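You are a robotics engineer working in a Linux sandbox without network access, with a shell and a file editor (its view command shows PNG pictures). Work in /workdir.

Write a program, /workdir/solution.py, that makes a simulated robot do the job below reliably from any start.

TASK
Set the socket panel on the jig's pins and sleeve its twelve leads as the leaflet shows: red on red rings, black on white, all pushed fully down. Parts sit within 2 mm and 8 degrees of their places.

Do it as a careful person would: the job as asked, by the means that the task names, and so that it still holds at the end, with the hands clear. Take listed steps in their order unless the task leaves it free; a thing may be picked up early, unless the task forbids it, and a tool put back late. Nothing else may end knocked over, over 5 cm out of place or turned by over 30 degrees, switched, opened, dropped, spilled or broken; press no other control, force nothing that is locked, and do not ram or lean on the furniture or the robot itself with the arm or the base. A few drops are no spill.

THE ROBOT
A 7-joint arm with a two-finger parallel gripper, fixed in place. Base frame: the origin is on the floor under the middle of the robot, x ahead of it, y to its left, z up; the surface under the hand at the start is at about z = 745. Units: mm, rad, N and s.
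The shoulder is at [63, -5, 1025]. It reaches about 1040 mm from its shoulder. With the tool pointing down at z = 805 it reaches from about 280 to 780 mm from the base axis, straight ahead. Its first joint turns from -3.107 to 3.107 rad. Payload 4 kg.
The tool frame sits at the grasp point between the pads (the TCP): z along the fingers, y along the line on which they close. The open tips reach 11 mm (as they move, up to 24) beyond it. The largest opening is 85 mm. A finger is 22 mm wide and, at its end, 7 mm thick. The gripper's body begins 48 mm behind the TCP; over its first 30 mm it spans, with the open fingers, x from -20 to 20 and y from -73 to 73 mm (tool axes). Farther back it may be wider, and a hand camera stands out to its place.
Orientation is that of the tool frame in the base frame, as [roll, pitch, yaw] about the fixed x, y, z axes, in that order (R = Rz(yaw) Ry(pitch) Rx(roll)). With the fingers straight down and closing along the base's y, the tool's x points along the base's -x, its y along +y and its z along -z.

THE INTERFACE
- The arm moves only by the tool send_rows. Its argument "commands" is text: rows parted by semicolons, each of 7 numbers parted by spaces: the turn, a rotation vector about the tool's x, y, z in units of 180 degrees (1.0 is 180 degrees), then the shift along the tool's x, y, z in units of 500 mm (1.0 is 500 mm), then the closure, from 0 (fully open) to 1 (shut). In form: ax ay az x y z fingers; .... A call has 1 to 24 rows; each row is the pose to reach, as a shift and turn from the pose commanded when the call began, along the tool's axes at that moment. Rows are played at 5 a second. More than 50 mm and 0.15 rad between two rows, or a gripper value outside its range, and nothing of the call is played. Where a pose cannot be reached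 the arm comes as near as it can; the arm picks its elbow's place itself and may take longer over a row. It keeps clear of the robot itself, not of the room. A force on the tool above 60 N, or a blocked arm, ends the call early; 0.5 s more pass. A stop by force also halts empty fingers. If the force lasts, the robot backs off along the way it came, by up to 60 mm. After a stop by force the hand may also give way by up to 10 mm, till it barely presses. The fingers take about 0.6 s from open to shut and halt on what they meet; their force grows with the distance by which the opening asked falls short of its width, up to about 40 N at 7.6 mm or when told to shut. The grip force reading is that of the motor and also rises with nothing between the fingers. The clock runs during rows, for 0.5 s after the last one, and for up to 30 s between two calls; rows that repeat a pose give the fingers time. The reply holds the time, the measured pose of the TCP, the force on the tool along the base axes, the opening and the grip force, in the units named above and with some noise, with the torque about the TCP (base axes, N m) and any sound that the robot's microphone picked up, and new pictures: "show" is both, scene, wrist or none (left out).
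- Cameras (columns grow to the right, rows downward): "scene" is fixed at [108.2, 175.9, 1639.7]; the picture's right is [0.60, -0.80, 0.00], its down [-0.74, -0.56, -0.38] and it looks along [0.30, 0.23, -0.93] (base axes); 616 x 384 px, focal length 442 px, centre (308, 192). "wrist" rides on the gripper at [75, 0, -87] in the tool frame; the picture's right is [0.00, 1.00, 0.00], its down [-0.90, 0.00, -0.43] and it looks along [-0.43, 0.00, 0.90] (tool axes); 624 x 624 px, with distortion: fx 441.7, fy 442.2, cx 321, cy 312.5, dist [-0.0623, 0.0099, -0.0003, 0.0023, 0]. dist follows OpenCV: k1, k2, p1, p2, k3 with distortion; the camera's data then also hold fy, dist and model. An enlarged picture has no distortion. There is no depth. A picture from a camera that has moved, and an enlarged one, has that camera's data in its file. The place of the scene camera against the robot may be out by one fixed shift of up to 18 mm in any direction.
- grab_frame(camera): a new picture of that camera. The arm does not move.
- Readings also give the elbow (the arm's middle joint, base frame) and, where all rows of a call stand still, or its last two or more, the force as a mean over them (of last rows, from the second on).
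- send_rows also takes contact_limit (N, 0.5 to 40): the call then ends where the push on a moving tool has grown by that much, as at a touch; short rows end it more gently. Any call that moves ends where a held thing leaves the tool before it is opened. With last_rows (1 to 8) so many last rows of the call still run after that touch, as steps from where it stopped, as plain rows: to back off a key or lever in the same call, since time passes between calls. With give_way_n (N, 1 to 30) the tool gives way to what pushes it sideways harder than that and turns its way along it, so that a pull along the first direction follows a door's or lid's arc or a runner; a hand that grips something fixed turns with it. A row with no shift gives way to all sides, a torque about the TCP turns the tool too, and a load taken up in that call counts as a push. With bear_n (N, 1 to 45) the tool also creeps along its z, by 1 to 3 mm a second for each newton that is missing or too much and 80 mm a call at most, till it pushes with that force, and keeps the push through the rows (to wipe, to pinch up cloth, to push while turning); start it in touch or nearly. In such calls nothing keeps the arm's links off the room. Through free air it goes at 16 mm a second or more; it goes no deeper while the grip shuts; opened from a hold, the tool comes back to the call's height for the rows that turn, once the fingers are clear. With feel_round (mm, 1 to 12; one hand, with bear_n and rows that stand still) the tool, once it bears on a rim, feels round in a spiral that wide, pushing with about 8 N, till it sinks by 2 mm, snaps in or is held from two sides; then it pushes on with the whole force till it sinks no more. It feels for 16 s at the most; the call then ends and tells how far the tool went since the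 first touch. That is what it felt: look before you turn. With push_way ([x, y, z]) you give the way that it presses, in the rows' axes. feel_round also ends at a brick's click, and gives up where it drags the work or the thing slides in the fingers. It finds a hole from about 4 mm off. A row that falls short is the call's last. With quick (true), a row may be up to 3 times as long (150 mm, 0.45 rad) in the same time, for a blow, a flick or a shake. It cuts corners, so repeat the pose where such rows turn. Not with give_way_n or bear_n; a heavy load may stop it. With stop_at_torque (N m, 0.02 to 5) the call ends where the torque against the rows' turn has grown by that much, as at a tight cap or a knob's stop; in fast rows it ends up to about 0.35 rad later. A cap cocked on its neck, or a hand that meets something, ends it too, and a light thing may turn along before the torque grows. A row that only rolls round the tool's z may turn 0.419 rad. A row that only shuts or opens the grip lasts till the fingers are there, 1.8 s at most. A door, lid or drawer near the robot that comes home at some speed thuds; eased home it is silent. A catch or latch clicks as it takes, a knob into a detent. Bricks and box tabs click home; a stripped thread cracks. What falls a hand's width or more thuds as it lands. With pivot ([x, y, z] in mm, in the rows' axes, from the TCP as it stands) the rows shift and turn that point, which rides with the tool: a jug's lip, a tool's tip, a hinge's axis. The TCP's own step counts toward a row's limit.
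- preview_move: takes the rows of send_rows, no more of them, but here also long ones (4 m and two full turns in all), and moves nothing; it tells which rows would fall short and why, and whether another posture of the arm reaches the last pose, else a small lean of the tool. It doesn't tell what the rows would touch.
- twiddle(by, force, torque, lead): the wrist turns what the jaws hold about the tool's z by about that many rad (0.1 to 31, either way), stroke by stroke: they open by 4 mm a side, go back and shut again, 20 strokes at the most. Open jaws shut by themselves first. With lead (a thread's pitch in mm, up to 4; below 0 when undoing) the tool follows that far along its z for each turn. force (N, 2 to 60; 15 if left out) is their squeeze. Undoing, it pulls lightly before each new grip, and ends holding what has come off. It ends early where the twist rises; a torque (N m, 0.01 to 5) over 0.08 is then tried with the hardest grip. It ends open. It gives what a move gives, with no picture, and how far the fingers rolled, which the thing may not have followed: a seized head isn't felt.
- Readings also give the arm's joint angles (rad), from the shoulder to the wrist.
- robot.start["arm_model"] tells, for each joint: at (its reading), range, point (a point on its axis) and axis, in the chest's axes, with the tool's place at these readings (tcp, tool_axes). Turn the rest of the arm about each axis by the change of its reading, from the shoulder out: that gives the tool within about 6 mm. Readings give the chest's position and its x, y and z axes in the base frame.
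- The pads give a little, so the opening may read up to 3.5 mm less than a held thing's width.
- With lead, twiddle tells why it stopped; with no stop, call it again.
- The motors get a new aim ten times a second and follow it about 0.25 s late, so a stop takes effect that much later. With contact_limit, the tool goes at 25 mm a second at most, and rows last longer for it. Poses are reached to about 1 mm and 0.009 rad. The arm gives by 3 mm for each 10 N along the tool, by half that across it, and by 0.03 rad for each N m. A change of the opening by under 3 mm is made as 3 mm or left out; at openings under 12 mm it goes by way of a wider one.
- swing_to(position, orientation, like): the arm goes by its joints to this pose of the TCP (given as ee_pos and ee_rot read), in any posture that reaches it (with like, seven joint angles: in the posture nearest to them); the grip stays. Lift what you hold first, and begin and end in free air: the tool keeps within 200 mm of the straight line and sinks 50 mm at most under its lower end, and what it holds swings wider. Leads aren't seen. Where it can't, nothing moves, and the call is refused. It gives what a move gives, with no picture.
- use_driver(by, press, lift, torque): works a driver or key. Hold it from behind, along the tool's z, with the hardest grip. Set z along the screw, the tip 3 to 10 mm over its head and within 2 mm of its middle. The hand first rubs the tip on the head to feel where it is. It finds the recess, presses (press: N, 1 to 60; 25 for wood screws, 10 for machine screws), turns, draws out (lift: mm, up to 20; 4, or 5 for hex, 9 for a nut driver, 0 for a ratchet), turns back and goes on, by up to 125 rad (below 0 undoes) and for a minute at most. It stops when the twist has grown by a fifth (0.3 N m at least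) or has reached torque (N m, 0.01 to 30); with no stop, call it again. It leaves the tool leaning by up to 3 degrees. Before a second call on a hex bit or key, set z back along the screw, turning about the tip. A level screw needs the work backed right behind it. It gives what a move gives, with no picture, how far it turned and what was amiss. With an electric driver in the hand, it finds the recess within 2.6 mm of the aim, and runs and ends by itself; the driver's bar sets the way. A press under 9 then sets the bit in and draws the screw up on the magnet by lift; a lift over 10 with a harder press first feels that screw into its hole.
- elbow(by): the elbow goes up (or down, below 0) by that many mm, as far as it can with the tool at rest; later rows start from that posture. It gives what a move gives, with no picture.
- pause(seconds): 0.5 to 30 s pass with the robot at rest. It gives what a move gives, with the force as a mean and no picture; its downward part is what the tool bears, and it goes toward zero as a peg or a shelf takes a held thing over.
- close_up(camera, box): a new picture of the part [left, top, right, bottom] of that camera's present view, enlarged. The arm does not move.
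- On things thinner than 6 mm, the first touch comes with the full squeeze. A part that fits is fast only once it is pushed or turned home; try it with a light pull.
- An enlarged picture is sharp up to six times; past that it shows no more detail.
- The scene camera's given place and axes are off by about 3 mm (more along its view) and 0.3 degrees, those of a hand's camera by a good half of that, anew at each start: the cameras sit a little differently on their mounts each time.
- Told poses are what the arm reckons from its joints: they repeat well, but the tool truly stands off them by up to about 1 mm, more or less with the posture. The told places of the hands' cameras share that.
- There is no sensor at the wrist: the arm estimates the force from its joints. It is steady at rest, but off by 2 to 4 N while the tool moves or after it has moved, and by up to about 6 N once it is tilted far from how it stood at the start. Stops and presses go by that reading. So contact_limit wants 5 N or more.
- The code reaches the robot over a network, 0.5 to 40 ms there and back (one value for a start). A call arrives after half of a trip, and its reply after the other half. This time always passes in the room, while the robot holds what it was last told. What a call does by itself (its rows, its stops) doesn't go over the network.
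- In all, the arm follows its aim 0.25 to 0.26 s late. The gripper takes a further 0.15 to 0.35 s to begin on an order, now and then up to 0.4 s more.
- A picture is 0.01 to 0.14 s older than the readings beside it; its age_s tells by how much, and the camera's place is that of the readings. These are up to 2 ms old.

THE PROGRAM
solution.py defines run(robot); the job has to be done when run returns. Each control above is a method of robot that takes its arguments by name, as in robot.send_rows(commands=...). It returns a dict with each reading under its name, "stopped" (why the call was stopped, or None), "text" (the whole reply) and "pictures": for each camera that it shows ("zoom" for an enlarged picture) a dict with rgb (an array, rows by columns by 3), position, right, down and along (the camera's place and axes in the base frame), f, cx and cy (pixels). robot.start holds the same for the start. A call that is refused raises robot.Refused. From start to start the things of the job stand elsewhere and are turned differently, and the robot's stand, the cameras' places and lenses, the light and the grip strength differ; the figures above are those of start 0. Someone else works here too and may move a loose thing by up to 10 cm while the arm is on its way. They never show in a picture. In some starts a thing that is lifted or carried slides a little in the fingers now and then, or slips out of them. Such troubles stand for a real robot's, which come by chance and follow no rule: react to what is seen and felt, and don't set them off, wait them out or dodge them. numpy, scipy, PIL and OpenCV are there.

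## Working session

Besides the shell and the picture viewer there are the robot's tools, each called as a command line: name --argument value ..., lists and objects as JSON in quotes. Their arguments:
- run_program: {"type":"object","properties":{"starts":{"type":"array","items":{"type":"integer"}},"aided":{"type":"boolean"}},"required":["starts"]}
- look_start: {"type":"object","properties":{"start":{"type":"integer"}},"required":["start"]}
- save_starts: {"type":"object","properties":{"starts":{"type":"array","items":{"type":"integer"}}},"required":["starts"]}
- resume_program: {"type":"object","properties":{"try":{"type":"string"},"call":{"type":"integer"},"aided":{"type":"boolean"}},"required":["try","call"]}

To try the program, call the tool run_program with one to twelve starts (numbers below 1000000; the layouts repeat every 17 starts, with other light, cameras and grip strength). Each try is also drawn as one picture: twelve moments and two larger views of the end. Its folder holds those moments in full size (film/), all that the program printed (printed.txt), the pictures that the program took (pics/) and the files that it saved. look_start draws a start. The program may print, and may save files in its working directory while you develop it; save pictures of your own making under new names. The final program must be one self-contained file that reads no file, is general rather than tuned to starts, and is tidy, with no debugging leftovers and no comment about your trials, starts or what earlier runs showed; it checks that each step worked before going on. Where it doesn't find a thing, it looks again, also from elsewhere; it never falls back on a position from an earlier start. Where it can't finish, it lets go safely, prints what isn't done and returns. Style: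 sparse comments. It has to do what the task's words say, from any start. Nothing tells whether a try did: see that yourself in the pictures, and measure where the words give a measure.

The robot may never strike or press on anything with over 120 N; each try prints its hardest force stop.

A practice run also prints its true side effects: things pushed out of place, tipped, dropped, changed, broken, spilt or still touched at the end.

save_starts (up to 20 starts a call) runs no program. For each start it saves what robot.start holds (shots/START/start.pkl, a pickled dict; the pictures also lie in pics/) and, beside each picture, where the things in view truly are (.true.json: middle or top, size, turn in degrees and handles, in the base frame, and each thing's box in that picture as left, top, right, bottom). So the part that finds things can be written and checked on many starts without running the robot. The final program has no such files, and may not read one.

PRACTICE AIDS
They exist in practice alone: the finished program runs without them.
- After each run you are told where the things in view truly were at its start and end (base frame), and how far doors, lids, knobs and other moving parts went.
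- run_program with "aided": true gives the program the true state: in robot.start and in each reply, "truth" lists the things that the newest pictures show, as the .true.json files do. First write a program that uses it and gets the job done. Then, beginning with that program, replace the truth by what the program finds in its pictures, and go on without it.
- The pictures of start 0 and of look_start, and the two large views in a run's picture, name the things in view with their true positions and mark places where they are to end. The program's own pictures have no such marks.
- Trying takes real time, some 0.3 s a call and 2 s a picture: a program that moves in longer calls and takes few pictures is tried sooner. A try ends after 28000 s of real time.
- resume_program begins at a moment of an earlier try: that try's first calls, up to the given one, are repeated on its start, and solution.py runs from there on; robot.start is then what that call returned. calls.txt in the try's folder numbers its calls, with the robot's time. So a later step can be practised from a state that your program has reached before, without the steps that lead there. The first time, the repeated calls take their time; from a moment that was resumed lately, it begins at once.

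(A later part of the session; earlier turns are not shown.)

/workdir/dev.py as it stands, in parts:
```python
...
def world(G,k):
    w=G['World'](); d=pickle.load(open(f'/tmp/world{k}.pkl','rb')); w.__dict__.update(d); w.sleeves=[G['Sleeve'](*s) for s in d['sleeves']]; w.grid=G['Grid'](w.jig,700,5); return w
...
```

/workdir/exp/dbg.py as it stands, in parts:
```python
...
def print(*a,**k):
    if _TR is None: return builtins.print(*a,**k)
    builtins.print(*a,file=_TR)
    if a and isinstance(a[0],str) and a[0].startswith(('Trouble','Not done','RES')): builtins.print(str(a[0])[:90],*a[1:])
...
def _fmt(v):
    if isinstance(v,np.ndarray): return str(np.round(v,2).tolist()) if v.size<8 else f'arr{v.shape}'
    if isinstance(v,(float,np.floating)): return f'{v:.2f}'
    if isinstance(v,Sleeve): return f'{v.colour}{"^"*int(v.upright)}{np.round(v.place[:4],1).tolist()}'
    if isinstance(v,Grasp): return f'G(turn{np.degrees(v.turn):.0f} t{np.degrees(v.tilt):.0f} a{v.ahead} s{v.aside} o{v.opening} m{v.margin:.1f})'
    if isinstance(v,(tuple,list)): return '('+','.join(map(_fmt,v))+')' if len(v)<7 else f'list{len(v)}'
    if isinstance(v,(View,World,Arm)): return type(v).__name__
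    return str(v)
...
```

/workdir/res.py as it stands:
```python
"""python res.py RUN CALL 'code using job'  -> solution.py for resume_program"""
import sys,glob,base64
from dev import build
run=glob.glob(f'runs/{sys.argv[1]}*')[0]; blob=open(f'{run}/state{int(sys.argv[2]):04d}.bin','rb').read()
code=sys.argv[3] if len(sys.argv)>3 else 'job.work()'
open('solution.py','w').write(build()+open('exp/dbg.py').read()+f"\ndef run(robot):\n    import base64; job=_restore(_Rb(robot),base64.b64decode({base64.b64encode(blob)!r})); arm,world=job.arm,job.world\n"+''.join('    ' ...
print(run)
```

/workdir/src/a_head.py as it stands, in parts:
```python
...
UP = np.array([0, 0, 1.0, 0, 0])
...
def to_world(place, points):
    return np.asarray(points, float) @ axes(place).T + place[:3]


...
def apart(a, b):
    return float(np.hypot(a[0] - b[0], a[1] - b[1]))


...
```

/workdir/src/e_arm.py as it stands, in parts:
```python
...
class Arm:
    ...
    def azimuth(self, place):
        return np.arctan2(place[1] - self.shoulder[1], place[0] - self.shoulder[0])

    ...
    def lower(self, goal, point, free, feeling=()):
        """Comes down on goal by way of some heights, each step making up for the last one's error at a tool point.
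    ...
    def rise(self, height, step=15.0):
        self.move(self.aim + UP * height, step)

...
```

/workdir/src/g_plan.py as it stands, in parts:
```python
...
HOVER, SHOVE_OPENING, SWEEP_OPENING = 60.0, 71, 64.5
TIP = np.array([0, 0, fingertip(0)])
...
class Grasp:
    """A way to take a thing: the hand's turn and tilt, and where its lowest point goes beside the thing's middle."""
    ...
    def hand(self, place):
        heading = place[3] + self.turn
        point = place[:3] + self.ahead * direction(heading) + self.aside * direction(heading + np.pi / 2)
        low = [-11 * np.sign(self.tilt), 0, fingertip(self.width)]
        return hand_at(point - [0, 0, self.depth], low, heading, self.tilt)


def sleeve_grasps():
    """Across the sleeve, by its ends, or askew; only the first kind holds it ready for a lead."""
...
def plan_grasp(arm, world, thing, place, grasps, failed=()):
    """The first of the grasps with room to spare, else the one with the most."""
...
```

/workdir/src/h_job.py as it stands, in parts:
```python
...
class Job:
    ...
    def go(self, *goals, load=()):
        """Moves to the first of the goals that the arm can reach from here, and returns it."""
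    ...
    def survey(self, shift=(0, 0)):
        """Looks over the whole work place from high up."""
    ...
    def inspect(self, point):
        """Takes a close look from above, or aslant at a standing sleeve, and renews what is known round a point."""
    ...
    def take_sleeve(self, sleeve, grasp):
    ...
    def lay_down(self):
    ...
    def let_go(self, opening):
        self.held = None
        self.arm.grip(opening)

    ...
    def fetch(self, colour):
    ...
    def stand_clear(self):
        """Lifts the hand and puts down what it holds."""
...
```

resume_program --try "051_start309" --call 426

```text
start 309: the program crashed; ended at 729 s after 28 calls; force stops 0; side effects: none; picture: runs/065_start309/film.png
truly, at the start (base frame, mm): twelve-up socket panel middle [382.0, 601.0, 763.0], turned 129.0 degrees; long black sleeve middle [246.0, 687.0, 749.0], turned 29.0 degrees; long black sleeve middle [350.0, 340.0, 749.0], turned -84.0 degrees; long black sleeve middle [269.0, 427.0, 748.0], turned 162.0 degrees; long black sleeve middle [273.0, 352.0, 749.0], turned -172.0 degrees; long black sleeve middle [297.0, 488.0, 758.0], turned 33.0 degrees; long black sleeve middle [209.0, 448.0, 749.0], turned -37.0 degrees; long black sleeve middle [363.0, 301.0, 749.0], turned 5.0 degrees; long black sleeve middle [486.0, 538.0, 749.0], turned -30.0 degrees; long red sleeve middle [756.0, 189.0, 749.0], turned -162.0 degrees; long red sleeve middle [530.0, 480.0, 749.0], turned 113.0 degrees; long red sleeve middle [663.0, 381.0, 749.0], turned -95.0 degrees; long red sleeve middle [361.0, 250.0, 749.0], turned 7.0 degrees
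truly, at the end (base frame, mm): twelve-up socket panel middle [461.0, 411.0, 779.0], turned -45.0 degrees; long black sleeve middle [407.0, 448.0, 784.0], turned -46.0 degrees; long black sleeve middle [498.0, 356.0, 784.0], turned -93.0 degrees; long black sleeve middle [461.0, 430.0, 784.0], turned -74.0 degrees; long black sleeve middle [462.0, 393.0, 784.0], turned -45.0 degrees; long black sleeve middle [443.0, 411.0, 784.0], turned 141.0 degrees; long black sleeve middle [443.0, 448.0, 784.0], turned -40.0 degrees; long black sleeve middle [498.0, 393.0, 784.0], turned 132.0 degrees; long black sleeve middle [519.0, 441.0, 748.0], turned -154.0 degrees; long red sleeve middle [480.0, 411.0, 783.0], turned -45.0 degrees; long red sleeve middle [425.0, 467.0, 783.0], turned -45.0 degrees; long red sleeve middle [480.0, 375.0, 783.0], turned 134.0 degrees; long red sleeve middle [425.0, 430.0, 783.0], turned -45.0 degrees; leaflet middle [550.0, 655.0, 878.0], turned -46.0 degrees
RES (120, -5) the arm was stopped: stopped in row 21: the held t
Traceback (most recent call last):
  File "solution.py", line 1961, in run
    s=min(world.sleeves,key=lambda s:apart(s.place,to_world(world.jig,[0,-90,0]))); job.inspect(s.place); s=min((t for t in world.sleeves if t.colour=="black"),key=lambda t:apart(t.place,s.place))
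ValueError: min() iterable argument is empty
```

```bash
cd /workdir && cat > exp/foot.txt <<'E'
cases=[((120,-5),0),((-40,-4.5),0.1),((20,-8),0.5),((-228,60),1.0),((-150,-11),1.5),((226,30),0.3)]; budget=12
while cases and budget:
  budget-=1; loc,h=cases[0]
  try:
    place=np.r_[to_world(world.leaflet,[*loc,3.5]),world.leaflet[3]+h,0]
    g=plan_grasp(arm,world,None,place,(x for x in sleeve_grasps() if round(np.degrees(x.turn))%90==0),[None]*6)
    if g is None: builtins.print("RES",loc,"n/a"); cases.pop(0); continue
    if not job.held: job.survey(); job.fetch("black")
    job.held[0].place[3]=arm.azimuth(world.jig)-g.turn+0.1*budget-0.6
    job.lay_down(); s=world.sleeves[-1]; job.inspect(s.place); s=min((t for t in world.sleeves if t.colour=="black"),key=lambda t:apart(t.place,s.place))
    k=plan_grasp(arm,world,s,s.place,[Grasp(g.turn+f,g.tilt,g.ahead,0,g.width,9,3.0) for f in (0,np.pi)])
    if not (k and job.take_sleeve(s,k)): builtins.print("RES restage",_fmt(k)); continue
    job.go(g.hand(place)+UP*40); r=arm.lower(g.hand(place),TIP,(20,7),(-7,)); arm.rise(0.5); job.let_go(round(arm.width)+9); arm.rise(HOVER)
    cases.pop(0); t0=arm.reply["time"]; job.survey(); job.fetch("black")
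    builtins.print("RES",loc,_fmt(g),"laid",round(r[0],1),"fetched in",round(arm.reply["time"]-t0))
  except (Trouble,ValueError) as e:
    builtins.print("RES",loc,str(e)[:50]); job.stand_clear()
    if "taken" in str(e) or "found" in str(e): break
job.stand_clear()
E
python res.py 051_start309 426 "$(cat exp/foot.txt)"
```

```text
runs/051_start309
```

resume_program --try "051_start309" --call 426

```text
start 309: the program crashed; ended at 1380 s after 362 calls; force stops 0; side effects: sl sleeve is still touched; picture: runs/066_start309/film.png
truly, at the start (base frame, mm): twelve-up socket panel middle [382.0, 601.0, 763.0], turned 129.0 degrees; long black sleeve middle [246.0, 687.0, 749.0], turned 29.0 degrees; long black sleeve middle [350.0, 340.0, 749.0], turned -84.0 degrees; long black sleeve middle [269.0, 427.0, 748.0], turned 162.0 degrees; long black sleeve middle [273.0, 352.0, 749.0], turned -172.0 degrees; long black sleeve middle [297.0, 488.0, 758.0], turned 33.0 degrees; long black sleeve middle [209.0, 448.0, 749.0], turned -37.0 degrees; long black sleeve middle [363.0, 301.0, 749.0], turned 5.0 degrees; long black sleeve middle [486.0, 538.0, 749.0], turned -30.0 degrees; long red sleeve middle [756.0, 189.0, 749.0], turned -162.0 degrees; long red sleeve middle [530.0, 480.0, 749.0], turned 113.0 degrees; long red sleeve middle [663.0, 381.0, 749.0], turned -95.0 degrees; long red sleeve middle [361.0, 250.0, 749.0], turned 7.0 degrees
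truly, at the end (base frame, mm): twelve-up socket panel middle [461.0, 411.0, 779.0], turned -45.0 degrees; long black sleeve middle [407.0, 448.0, 784.0], turned -46.0 degrees; long black sleeve middle [498.0, 356.0, 784.0], turned -93.0 degrees; long black sleeve middle [461.0, 430.0, 784.0], turned -74.0 degrees; long black sleeve middle [443.0, 411.0, 784.0], turned 141.0 degrees; long black sleeve middle [443.0, 448.0, 784.0], turned -40.0 degrees; long black sleeve middle [498.0, 393.0, 784.0], turned 132.0 degrees; long black sleeve middle [401.0, 352.0, 971.0], turned -39.0 degrees; long red sleeve middle [480.0, 411.0, 783.0], turned -45.0 degrees; long red sleeve middle [425.0, 467.0, 783.0], turned -45.0 degrees; long red sleeve middle [480.0, 375.0, 783.0], turned 134.0 degrees; long red sleeve middle [425.0, 430.0, 783.0], turned -45.0 degrees; leaflet middle [558.0, 663.0, 878.0], turned -45.0 degrees
ile "solution.py", line 1900, in _g
    r=_go(self,*goals,load=load); q=self.arm.posture(r)[0]
  File "solution.py", line 1242, in go
    arm.unfold() if arm.folded() else arm.raise_elbow()
    ~~~~~~~~~~^^
  File "solution.py", line 719, in unfold
    self.rise(max(0, HIGH + 20 - self.aim[2]), 35)
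    ~~~~~~~~~^^^^^^^^^^^^^^^^^^^^^^^^^^^^^^^^^^^^^
  File "solution.py", line 698, in rise
    self.move(self.aim + UP * height, step)
    ~~~~~~~~~^^^^^^^^^^^^^^^^^^^^^^^^^^^^^^
  File "solution.py", line 667, in move
    self.play(places + places[-1:] * 2)
    ~~~~~~~~~^^^^^^^^^^^^^^^^^^^^^^^^^^
  File "solution.py", line 653, in play
    raise Trouble('the arm fell short' if short else f"the arm was stopped: {self.reply['stopped']}")
<run_path>.Trouble: the arm fell short

During handling of the above exception, another exception occurred:

Traceback (most recent call last):
  File "solution.py", line 1970, in run
    builtins.print("RES",loc,str(e)[:50]); job.stand_clear()
                                           ~~~~~~~~~~~~~~~^^
  File "solution.py", line 1874, in g
    try: r=f(self,*a,**k)
           ~^^^^^^^^^^^^^
  File "solution.py", line 1817, in stand_clear
    self.lay_down() if isinstance(self.held[0], Sleeve) else self.lay_panel()
    ~~~~~~~~~~~~~^^
  File "solution.py", line 1874, in g
    try: r=f(self,*a,**k)
           ~^^^^^^^^^^^^^
  File "solution.py", line 1363, in lay_down
    self.go(grasp.hand(place) + UP * 40)
    ~~~~~~~^^^^^^^^^^^^^^^^^^^^^^^^^^^^^
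  File "solution.py", line 1900, in _g
    r=_go(self,*goals,load=load); q=self.arm.posture(r)[0]
  File "solution.py", line 1242, in go
    arm.unfold() if arm.folded() else arm.raise_elbow()
    ~~~~~~~~~~^^
  File "solution.py", line 719, in unfold
    self.rise(max(0, HIGH + 20 - self.aim[2]), 35)
    ~~~~~~~~~^^^^^^^^^^^^^^^^^^^^^^^^^^^^^^^^^^^^^
  File "solution.py", line 698, in rise
    self.move(self.aim + UP * height, step)
    ~~~~~~~~~^^^^^^^^^^^^^^^^^^^^^^^^^^^^^^
  File "solution.py", line 667, in move
    self.play(places + places[-1:] * 2)
    ~~~~~~~~~^^^^^^^^^^^^^^^^^^^^^^^^^^
  File "solution.py", line 653, in play
    raise Trouble('the arm fell short' if short else f"the arm was stopped: {self.reply['stopped']}")
<run_path>.Trouble: the arm fell short
```

```bash
cd /workdir; ls runs | tail -5; cat runs/066_start309/printed.txt | tail -40; tail -60 runs/066_start309/trace.txt | cut -c1-220
```

```text
063_start316
063_start317
064_start309
065_start309
066_start309

During handling of the above exception, another exception occurred:

Traceback (most recent call last):
  File "solution.py", line 1970, in run
    builtins.print("RES",loc,str(e)[:50]); job.stand_clear()
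                                           ~~~~~~~~~~~~~~~^^
  File "solution.py", line 1874, in g
    try: r=f(self,*a,**k)
           ~^^^^^^^^^^^^^
  File "solution.py", line 1817, in stand_clear
    self.lay_down() if isinstance(self.held[0], Sleeve) else self.lay_panel()
    ~~~~~~~~~~~~~^^
  File "solution.py", line 1874, in g
    try: r=f(self,*a,**k)
           ~^^^^^^^^^^^^^
  File "solution.py", line 1363, in lay_down
    self.go(grasp.hand(place) + UP * 40)
    ~~~~~~~^^^^^^^^^^^^^^^^^^^^^^^^^^^^^
  File "solution.py", line 1900, in _g
    r=_go(self,*goals,load=load); q=self.arm.posture(r)[0]
  File "solution.py", line 1242, in go
    arm.unfold() if arm.folded() else arm.raise_elbow()
    ~~~~~~~~~~^^
  File "solution.py", line 719, in unfold
    self.rise(max(0, HIGH + 20 - self.aim[2]), 35)
    ~~~~~~~~~^^^^^^^^^^^^^^^^^^^^^^^^^^^^^^^^^^^^^
  File "solution.py", line 698, in rise
    self.move(self.aim + UP * height, step)
    ~~~~~~~~~^^^^^^^^^^^^^^^^^^^^^^^^^^^^^^
  File "solution.py", line 667, in move
    self.play(places + places[-1:] * 2)
    ~~~~~~~~~^^^^^^^^^^^^^^^^^^^^^^^^^^
  File "solution.py", line 653, in play
    raise Trouble('the arm fell short' if short else f"the arm was stopped: {self.reply['stopped']}")
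<run_path>.Trouble: the arm fell short
[1189s #685] inspect [490.98, 572.63, 748.5, 2.83, 0.0]
   fit40 white 0.00 [462.09, 410.66, 770.0, 5.5, 0.0] moved [0.0, 0.0, 0.0, 0.0, 0.0]
[1195s #688] inspect [371.04, 539.54, 748.5, 2.35, 0.0]
   fit41 white 0.61 [460.99, 410.7, 770.0, 5.48, 0.0] moved [-1.1, 0.04, 0.0, -0.01, 0.0]
[1210s #691] inspect [472.55, 461.75, 748.5, 2.36, 0.0]
   fit42 white 0.48 [461.01, 410.42, 770.0, 5.5, 0.0] moved [-1.08, -0.23, 0.0, 0.0, 0.0]
   fit43 ring 0.99 [462.19, 411.55, 772.85, 5.5, 0.0] moved [-0.01, -0.01, -0.12, -0.0, 0.0]
[1217s #694] inspect [538.79, 372.37, 760.5, 2.36, 0.0]
   fit44 white 0.42 [461.78, 411.94, 770.0, 5.5, 0.0] moved [-0.31, 1.28, 0.0, -0.0, 0.0]
   fit45 ring 1.00 [462.04, 411.49, 771.68, 5.5, 0.0] moved [-0.33, 0.14, -1.17, 0.0, 0.0]
[1225s #697] inspect [490.68, 573.22, 748.5, 2.83, 0.0]
   fit46 white 0.62 [461.83, 410.52, 770.0, 5.5, 0.0] moved [-0.26, -0.14, 0.0, 0.0, 0.0]
[1229s #700] take_sleeve black[490.6, 572.8, 748.5, 2.8] G(turn55 t0 a4.5 s0 o29.4 m4.5)
 [1241s #704] sight black[490.6, 572.8, 748.5, 2.8]
    fit47 black 0.92 [490.18, 573.0, 748.5, 2.83, 0.0] moved [-0.02, 0.01, 0.0, -0.0, 0.0]
   sight -> [490.18, 573.0, 748.5, 2.83, 0.0] w 29.6
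 lower -> h -1.56 True off 0.02 -0.20 w 29.6
  take_sleeve -> True w 6.7
[1254s #713] lay_down
 lower -> h -0.54 True off 0.59 0.12 w 6.7
[1266s #720] take_sleeve black[402.1, 350.7, 748.5, 2.8] G(turn0 t-30 a6.5 s0 o16.0 m4.5)
 [1268s #722] sight black[402.1, 350.7, 748.5, 2.8]
    fit48 black 0.98 [398.59, 351.81, 748.5, 2.84, 0.0] moved [0.02, -0.01, 0.0, 0.0, 0.0]
   sight -> [398.59, 351.81, 748.5, 2.84, 0.0] w 15.9
 lower -> h -0.83 True off 0.08 -0.50 w 15.9
  take_sleeve -> True w 6.7
[1281s #731] lay_down
 lower -> h -1.12 True off -0.31 -0.25 w 6.7
[1304s #740] inspect [402.09, 350.66, 748.5, -2.25, 0.0]
   fit49 white 0.57 [461.26, 411.44, 770.0, 5.5, 0.0] moved [-0.83, 0.78, 0.0, -0.0, 0.0]
   fit50 ring 1.00 [461.7, 411.55, 772.35, 5.5, 0.0] moved [-0.13, -0.19, 0.67, 0.0, 0.0]
[1318s #746] take_sleeve black[402.8, 353.5, 748.5, 0.9] G(turn180 t-30 a6.5 s0 o16 m4.5)
 [1332s #751] sight black[402.8, 353.5, 748.5, 0.9]
    fit51 black 0.90 [401.68, 350.51, 748.5, 0.91, 0.0] moved [0.0, -0.01, 0.0, -0.0, 0.0]
   sight -> [401.68, 350.51, 748.5, 0.91, 0.0] w 15.9
  take_sleeve -> False w 15.9
[1332s #752] survey
   q [0.6, 0.9, -1.68, 1.32, -1.97, -1.55, 2.4] planned [1.27, 0.37, -0.0, 1.34, 0.0, 1.08, 0.0]
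   q [-0.01, 0.87, -1.82, 1.53, -2.01, -1.56, 2.29] planned [0.8, 0.22, -0.0, 1.56, -0.0, 1.01, 0.0]
   q [-0.35, 0.94, -1.74, 1.33, -1.92, -1.6, 2.37] planned [0.32, 0.36, -0.0, 1.36, 0.0, 1.07, -0.0]
[1350s #763] take_sleeve black[404.1, 350.8, 748.5, 0.9] G(turn0 t-30 a6.5 s0 o16.0 m4.5)
   q [0.45, 1.36, -1.3, 0.9, -2.14, -1.96, 2.65] planned [0.81, 1.07, -0.0, 0.93, 0.02, 1.67, 0.04]
 [1362s #766] sight black[404.1, 350.8, 748.5, 0.9]
    fit52 black 0.98 [402.34, 351.67, 748.5, 0.91, 0.0] moved [-0.03, -0.02, 0.0, 0.0, 0.0]
   sight -> [402.34, 351.67, 748.5, 0.91, 0.0] w 15.9
 lower -> h -0.22 True off -0.26 -0.77 w 15.9
  take_sleeve -> True w 6.7
[1376s #775] lay_down
   PREVIEW  9: joint 7 at its end (1 is at the shoulder); short by 1.0 mm and 0.262 rad; another posture of the arm reach [ 0.47  1.35 -1.29  0.92 -2.13 -1.96  2.69]
   PREVIEW  9: joint 6, 7 at its end (1 is at the shoulder); short by 1.0 mm and 0.262 rad; another posture of the arm re [ 0.47  1.35 -1.29  0.92 -2.13 -1.96  2.69]
   PREVIEW  9: joint 6, 7 at its end (1 is at the shoulder); short by 2.0 mm and 0.122 rad; another posture of the arm re [ 0.47  1.35 -1.29  0.92 -2.13 -1.96  2.69]
   PREVIEW  7: joint 7 at its end (1 is at the shoulder); short by 0.0 mm and 0.105 rad; another posture of the arm reach [ 0.47  1.35 -1.29  0.92 -2.13 -1.96  2.69]
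   PREVIEW  9: joint 6, 7 at its end (1 is at the shoulder); short by 1.0 mm and 0.105 rad; another posture of the arm re [ 0.47  1.35 -1.29  0.92 -2.13 -1.96  2.69]
[1378s #781] stand_clear
 [1379s #782] lay_down
   PREVIEW  9: joint 6, 7 at its end (1 is at the shoulder); short by 7.0 mm and 0.262 rad; another posture of the arm re [ 0.69  0.96 -0.48  0.7  -2.79 -2.05  3.06]
   PREVIEW  8: joint 6, 7 at its end (1 is at the shoulder); short by 3.0 mm and 0.157 rad; another posture of the arm re [ 0.69  0.96 -0.48  0.7  -2.79 -2.05  3.06]
   PREVIEW  8: joint 6, 7 at its end (1 is at the shoulder); short by 3.0 mm and 0.157 rad; another posture of the arm re [ 0.69  0.96 -0.48  0.7  -2.79 -2.05  3.06]
   PREVIEW  7: joint 7 at its end (1 is at the shoulder); short by 1.0 mm and 0.105 rad; another posture of the arm reach [ 0.69  0.96 -0.48  0.7  -2.79 -2.05  3.06]
   PREVIEW  9: joint 6, 7 at its end (1 is at the shoulder); short by 1.0 mm and 0.105 rad; another posture of the arm re [ 0.69  0.96 -0.48  0.7  -2.79 -2.05  3.06]
```

```bash
cd /workdir; wc -l src/*.py; cat src/a_head.py src/e_arm.py
```

```text
   92 src/a_head.py
  124 src/b_see.py
   92 src/c_fit.py
  206 src/d_find.py
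  246 src/e_arm.py
  166 src/f_world.py
  291 src/g_plan.py
  629 src/h_job.py
 1846 total
"""Sets the socket panel on the jig's pins and sleeves its twelve leads.

Lengths are in mm. A place is [x, y, z, heading, tilt]. For the hand, heading is the way its x axis
points and tilt leans the fingers towards it; for a thing, they are those of its long axis, and a
sixth number may give its roll about that axis.
"""
import contextlib
import copy
import functools
import itertools

import cv2
import numpy as np
from scipy.spatial.transform import Rotation

rad = np.radians
UP = np.array([0, 0, 1.0, 0, 0])

TABLE = 745.0
JIG_SIZE, JIG_BASE, JIG_TOP, PIN_TOP = (226, 82), TABLE + 12, TABLE + 25, TABLE + 33
BLOCK_SIZE, BLOCK_X, RIB_SIZE = (18, 50), 87, (144, 4)
PINS = np.array([[-84.5, -12, 0], [84.5, -12, 0]])
PLATES, PLATE_TOP = (((87, 89), 2), ((151, 89), 4)), TABLE + 10
PANEL_SIZE, PANEL_HEIGHT, BOARD = (180, 50), 11.75, 2.7
LEADS = np.array([[x, y, 0.0] for y in (-13, 13) for x in range(-65, 66, 26)])
LEAD_HEIGHT, RING, SOCKET_SIZE = 23.25, 6.25, (16, 11)
SLEEVE_LENGTH, SLEEVE_RADIUS, RESTING = 20.0, 3.5, 21.1
SLEEVES = {'red': 4, 'black': 8}
LEAFLET_WIDTH, LEAFLET_DEPTH, LEAFLET_HEIGHT, LEAFLET_LEAN = 420, 193, 265, rad(26)
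CLUTTER_TOP, HIGH = TABLE + 130, TABLE + 355
OPEN = 85.0
MAST_AZIMUTH = 1.85


class Trouble(Exception):
    """A step did not work."""


def wrap(angle):
    return (angle + np.pi) % (2 * np.pi) - np.pi


def unit(v):
    return v / np.linalg.norm(v, axis=-1, keepdims=True)


def direction(heading):
    return np.array([np.cos(heading), np.sin(heading), 0.0])


def axes(place):
    c, s, ct, st = np.cos(place[3]), np.sin(place[3]), np.cos(place[4]), np.sin(place[4])
    turn = np.array([[c * ct, -s, -c * st], [s * ct, c, -s * st], [st, 0, ct]])
    return turn if len(place) == 5 else turn @ Rotation.from_rotvec([place[5], 0, 0]).as_matrix()


def tool_axes(place):
    return axes(place) * [1, -1, -1]


def to_world(place, points):
    return np.asarray(points, float) @ axes(place).T + place[:3]


def to_local(place, points):
    return (np.asarray(points, float) - place[:3]) @ axes(place)


def tool_point(place, points):
    return np.asarray(points, float) @ tool_axes(place).T + place[:3]


def hand_at(point, held, heading, tilt):
    """The hand's place that puts the tool point `held` at `point`."""
    place = np.array([0, 0, 0, heading, tilt], float)
    place[:3] = point - tool_point(place, held)
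    return place


def corners(size, centre=(0, 0), z=0.0):
    return np.array([[centre[0] + i * size[0] / 2, centre[1] + j * size[1] / 2, z]
                     for i, j in ((-1, -1), (1, -1), (1, 1), (-1, 1))])


def apart(a, b):
    return float(np.hypot(a[0] - b[0], a[1] - b[1]))


def fingertip(opening):
    """How far the fingertips reach beyond the TCP."""
    return np.sqrt(57.15 ** 2 - (opening / 2 - 6) ** 2) - 33.05


# ---------------------------------------------------------------- the arm

def shell(x, y, z, spacing):
    """Points on the faces of a box in the tool's axes and of its mirror image."""
    lines = [np.linspace(a, b, int(abs(b - a) / spacing) + 2) for a, b in (x, y, z)]
    points = np.stack(np.meshgrid(*lines), -1).reshape(-1, 3)
    points = points[((points == points.min(axis=0)) | (points == points.max(axis=0))).any(axis=1)]
    return np.r_[points, points * [1, -1, 1]]


@functools.cache
def finger_points(opening, closed, spacing=1.5):
    """The room that the fingers take while they shut from one opening to another."""
    tip, half = fingertip(closed), opening / 2
    return np.r_[shell((-11, 11), (closed / 2, half + 7), (tip - 37, tip), spacing),
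                 shell((-7.2, 7.2), (half + 7, half + 13.5), (tip - 37, fingertip(opening) - 5.2), spacing)]


@functools.cache
def linkage_points(opening):
    tip, half = fingertip(opening), opening / 2
    return np.r_[shell((-13, 13), (half, half + 17), (tip - 45, tip - 37), 5),
                 shell((-13, 13), (half * 0.75, half + 30), (tip - 60, tip - 45), 5),
                 shell((-17, 17), (half * 0.6, 60 + opening / 7), (-66, tip - 62), 5)]


@functools.cache
def hand_points(opening):
    """The whole hand with its cameras, and the wrist."""
    a, z = np.meshgrid(np.linspace(0, 2 * np.pi, 24), np.arange(-80, -350, -15))
    radius = np.where(z > -230, 39, 52)
    camera = shell((0, 24), (0, 12.5), (-26, 0), 12) @ Rotation.from_euler('y', -25, degrees=True).as_matrix().T
    return np.r_[linkage_points(opening)[::5],
                 shell((-20, 20), (0, 64 + opening / 9), (-100, -50), 14),
                 shell((-53, -30), (0, 17), (-120, -83), 14),
                 shell((30, 82), (0, 46), (-165, -137), 14),
                 shell((30, 80), (0, 12.5), (-137, -98), 14),
                 camera + [68, 0, -92],
                 np.c_[(radius * np.cos(a)).ravel(), (radius * np.sin(a)).ravel(), z.ravel()]]


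def line(start, end, step=35.0, turn=0.125):
    change = end - start
    count = max(1, int(np.ceil(max(np.linalg.norm(change[:3]) / step, np.hypot(change[3], change[4]) / turn))))
    return [start + change * (i + 1) / count for i in range(count)]


class Arm:
    """Keeps track of the pose last commanded, which all rows count from."""

    def __init__(self, robot):
        self.robot = robot
        model = robot.start['arm_model']
        points = np.array(model['point']) @ np.array(robot.start['chest axes']) + robot.start['chest position']
        self.shoulder = np.r_[points[0, :2], points[1, 2]]
        self.links = (np.linalg.norm(points[3] - points[1]), np.linalg.norm(points[5] - points[3]),
                      np.linalg.norm(np.subtract(model['tcp'], model['point'][5])))
        self.low, self.high = np.array(model['range']).T
        self.opening, self.level, self.calibrated = OPEN, None, False
        self.note(robot.start)
        self.aim, self.aim_axes = self.place, self.axes
        self.lens = View(robot.start['pictures']['wrist']).seen_from(self.position, self.axes)

    def note(self, reply):
        self.reply, self.width, self.joints = reply, reply['width'], np.array(reply['joint angles'])
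        self.position = np.array(reply['ee_pos'], float)
        self.axes = turn = Rotation.from_euler('xyz', reply['ee_rot']).as_matrix()
        self.place = np.r_[self.position, np.arctan2(turn[0, 1], -turn[1, 1]), np.arctan2(turn[2, 0], -turn[2, 2])]

    def mend_aim(self):
        """In free air, draws the kept pose towards the readings; it drifts a little with each stop."""
        drift = Rotation.from_matrix(self.aim_axes.T @ self.axes).as_rotvec()
        self.aim_axes = self.aim_axes @ Rotation.from_rotvec(0.3 * drift).as_matrix()
        self.aim = self.aim + 0.3 * np.r_[self.position - self.aim[:3], 0, 0]

    def where(self, points):
        return np.asarray(points, float) @ self.axes.T + self.position

    def azimuth(self, place):
        return np.arctan2(place[1] - self.shoulder[1], place[0] - self.shoulder[0])

    def posture(self, place):
        """Joint angles for a place with the elbow up, and how far they are from the joints' ends."""
        upper, fore, hand = self.links
        turn = tool_axes(place)
        wrist = place[:3] - hand * turn[:, 2] - self.shoulder
        span = np.linalg.norm(wrist)
        if not abs(upper - fore) < span < upper + fore:
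            return None, -1.0
        bend = np.arccos((span ** 2 - upper ** 2 - fore ** 2) / (2 * upper * fore))
        lean = np.arccos((span ** 2 + upper ** 2 - fore ** 2) / (2 * span * upper))
        side = unit(np.cross([0, 0, 1], wrist))
        swivel = np.linspace(-0.45, 0.45, 7)[:, None]
        z = np.cos(lean) * unit(wrist) + np.sin(lean) * (np.cos(swivel) * np.cross(unit(wrist), side) + np.sin(swivel) * side)
        y = unit(np.cross(z, wrist))
        arm = Rotation.from_matrix(np.stack([np.cross(y, z), y, z], axis=2))
        rest = (arm * Rotation.from_rotvec([0, bend, 0])).inv() * Rotation.from_matrix(turn * [-1, -1, 1])
        a, b = arm.as_euler('ZYZ'), rest.as_euler('ZYZ')
        angles = np.c_[a[:, :2], -a[:, 2], np.full(len(a), bend), -b[:, 0], b[:, 1], -b[:, 2]]
        room = np.minimum(np.minimum(angles - self.low, self.high - angles).min(axis=1), angles[:, 5] - 0.1)
        room = np.minimum(room, min(bend - 0.25, MAST_AZIMUTH - np.arctan2(wrist[1], wrist[0])))
        best = np.argmax(np.minimum(room, 0.4) - 0.2 * np.abs(swivel[:, 0]))
        return angles[best], float(room[best])

    def unwrapped(self, goal):
        """The goal, with a heading that is reached from here without passing the end of the last joint."""
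        def wound(place, joint):
            return self.azimuth(place) + joint + wrap(place[3] - self.azimuth(place) - joint)
        goal = np.array(goal, float)
        angles, _ = self.posture(goal)
        turn = wound(goal, 0 if angles is None else angles[6]) - wound(self.aim, self.joints[6])
        goal[3] = self.aim[3] + (wrap(turn) if abs(wrap(turn)) < 0.1 else turn)
        return goal

    def commands(self, places):
        rows, turn = [], np.zeros(3)
        for place in places:
            short = Rotation.from_matrix(self.aim_axes.T @ tool_axes(place)).as_rotvec() / np.pi
            long = short * (1 - 2 / max(np.linalg.norm(short), 1e-6))
            turn = long if np.linalg.norm(turn) > 0.5 and long @ turn > short @ turn else short
            rows.append(np.r_[turn, (place[:3] - self.aim[:3]) @ self.aim_axes / 500])
        extra = int(np.linalg.norm(rows[0][:3]) * np.pi / 0.145)  # a stop may have left the hand rolled
        rows = [rows[0] * (i + 1) / (extra + 1) for i in range(extra)] + rows
        return '; '.join(' '.join(f'{v:.6f}' for v in (*row, 1 - self.opening / OPEN)) for row in rows)

    def can_follow(self, places):
        some = [places[i] for i in sorted(set(np.linspace(0, len(places) - 1, 22).round().astype(int)))]
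        return not self.robot.preview_move(commands=self.commands(some)).get('would fall short')

    def play(self, places, **options):
        """Follows the places; returns False where a touch ended that."""
        for i in range(0, len(places), 22):
            part = places[i:i + 22]
            self.note(self.robot.send_rows(commands=self.commands(part), **options))
            short = 'out of reach' in self.reply['text']
            if short or (self.reply['stopped'] and not options):
                self.aim, self.aim_axes = self.place, self.axes
                raise Trouble('the arm fell short' if short else f"the arm was stopped: {self.reply['stopped']}")
            way = part[-1] - self.aim
            way[3] = wrap(way[3])
            if self.reply['stopped'] and way[:3].any():
                self.aim = self.aim + way * ((self.position - self.aim[:3]) @ way[:3]) / (way[:3] @ way[:3])
            else:
                self.aim = part[-1].copy()
            self.aim_axes = tool_axes(self.aim)
            if self.reply['stopped']:
                return False
        return True

    def move(self, goal, step=35.0):
        places = line(self.aim, self.unwrapped(goal), step)
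        self.play(places + places[-1:] * 2)

    def feel(self, goal, step=1.5, limit=6.0):
        """Moves slowly down to goal; returns whether something was touched on the way."""
        error = self.position - self.aim[:3]
        free = self.play(line(self.aim, self.unwrapped(goal), step), contact_limit=limit)
        return not free or (self.position - self.aim[:3] - error)[2] > 3

    def lower(self, goal, point, free, feeling=()):
        """Comes down on goal by way of some heights, each step making up for the last one's error at a tool point.

        Returns how high above its goal that point is at the end, and whether something was touched.
        """
        def above():
            return (self.where(point) - tool_point(goal, point))[2]
        bias, touched, doubted = np.zeros(5), False, False
        for height in (*free, *feeling):
            wanted = goal + UP * height
            if height in free:
                touched = not self.play(line(self.aim, self.unwrapped(wanted + bias), 5) + [wanted + bias] * 2, contact_limit=15)
            else:
                touched = self.feel(wanted + bias)
                if touched and above() > 1.5 and not doubted:  # the force reading also jumps where a joint reverses
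                    touched, doubted = self.feel(wanted + bias), True
            if touched:
                break
            bias[:3] += tool_point(wanted, point) - self.where(point)
            bias[3:] += wrap(wanted - self.place)[3:]
        return above(), touched

    def rise(self, height, step=15.0):
        self.move(self.aim + UP * height, step)

    def swing(self, goal):
        angles = Rotation.from_matrix(tool_axes(goal)).as_euler('xyz')
        try:
            self.note(self.robot.swing_to(position=goal[:3].tolist(), orientation=angles.tolist(),
                                          like=self.posture(goal)[0].tolist()))
        except self.robot.Refused:
            return
        self.aim, self.aim_axes = self.place, self.axes

    def raise_elbow(self):
        wanted, _ = self.posture(self.aim)
        if wanted is not None and self.joints[1] > 0 and abs(self.joints[2] - wanted[2]) > 0.6:
            self.note(self.robot.elbow(by=300))

    def folded(self):
        return self.joints[1] < 0 or self.joints[5] < 0

    def unfold(self):
        """Swings a shoulder or wrist that is bent backwards round, high above the table."""
        self.rise(max(0, HIGH + 20 - self.aim[2]), 35)
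        for azimuth, radius in itertools.product(self.azimuth(self.aim) + np.array([0, 0.3, -0.3]), (500, 420, 340)):
            if self.folded():
                self.swing(np.r_[self.shoulder[:2] + radius * direction(azimuth)[:2], HIGH + 20, azimuth, 0])

    def grip(self, opening):
        if opening != self.opening:
            self.opening = opening
            self.play([self.aim] * 3)

    def mounted(self, view):
        """Places a view by the tool's own reading, so that what is seen and where the hand goes agree."""
        view.centre, view.axes = self.where(self.lens.centre), self.lens.axes @ self.axes.T
        return view

    def view(self, picture):
        view = self.mounted(View(picture, self.level))
        opening = max(0, round(self.width))
        view.hide(self.where(finger_points(opening, opening, 3)), 1.6)
        view.hide(self.where(np.r_[linkage_points(opening), shell((0, 19), (0, 32), (-60, -56), 4)]), 3)
        return view

    def look(self):
        picture = self.robot.grab_frame(camera='wrist')['pictures']['wrist']
        if not self.calibrated and self.width > OPEN - 1:
            self.calibrate(View(picture))
        return self.view(picture)

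    def zoom(self, point, across):
        """An enlarged picture that spans about so many mm round a point."""
        lens = self.mounted(copy.copy(self.lens))
        half = np.clip(across / 2 * lens.scale(point), 52, lens.size.min() / 2)
        middle = np.clip(lens.project(point), half, lens.size - half)
        frame = [int(v) for v in (*(middle - half), *(middle + half))]
        return self.view(self.robot.close_up(camera='wrist', box=frame)['pictures']['zoom'])

    def calibrate(self, view):
        """Takes the light level from a view of the table, and the camera's true place from the open fingers in it."""
        view.centre, view.axes, self.level = self.lens.centre, self.lens.axes, view.level
        offset = find_fingers([view])
        if offset is not None:
            self.lens.centre, self.calibrated = self.lens.centre - offset, True
```

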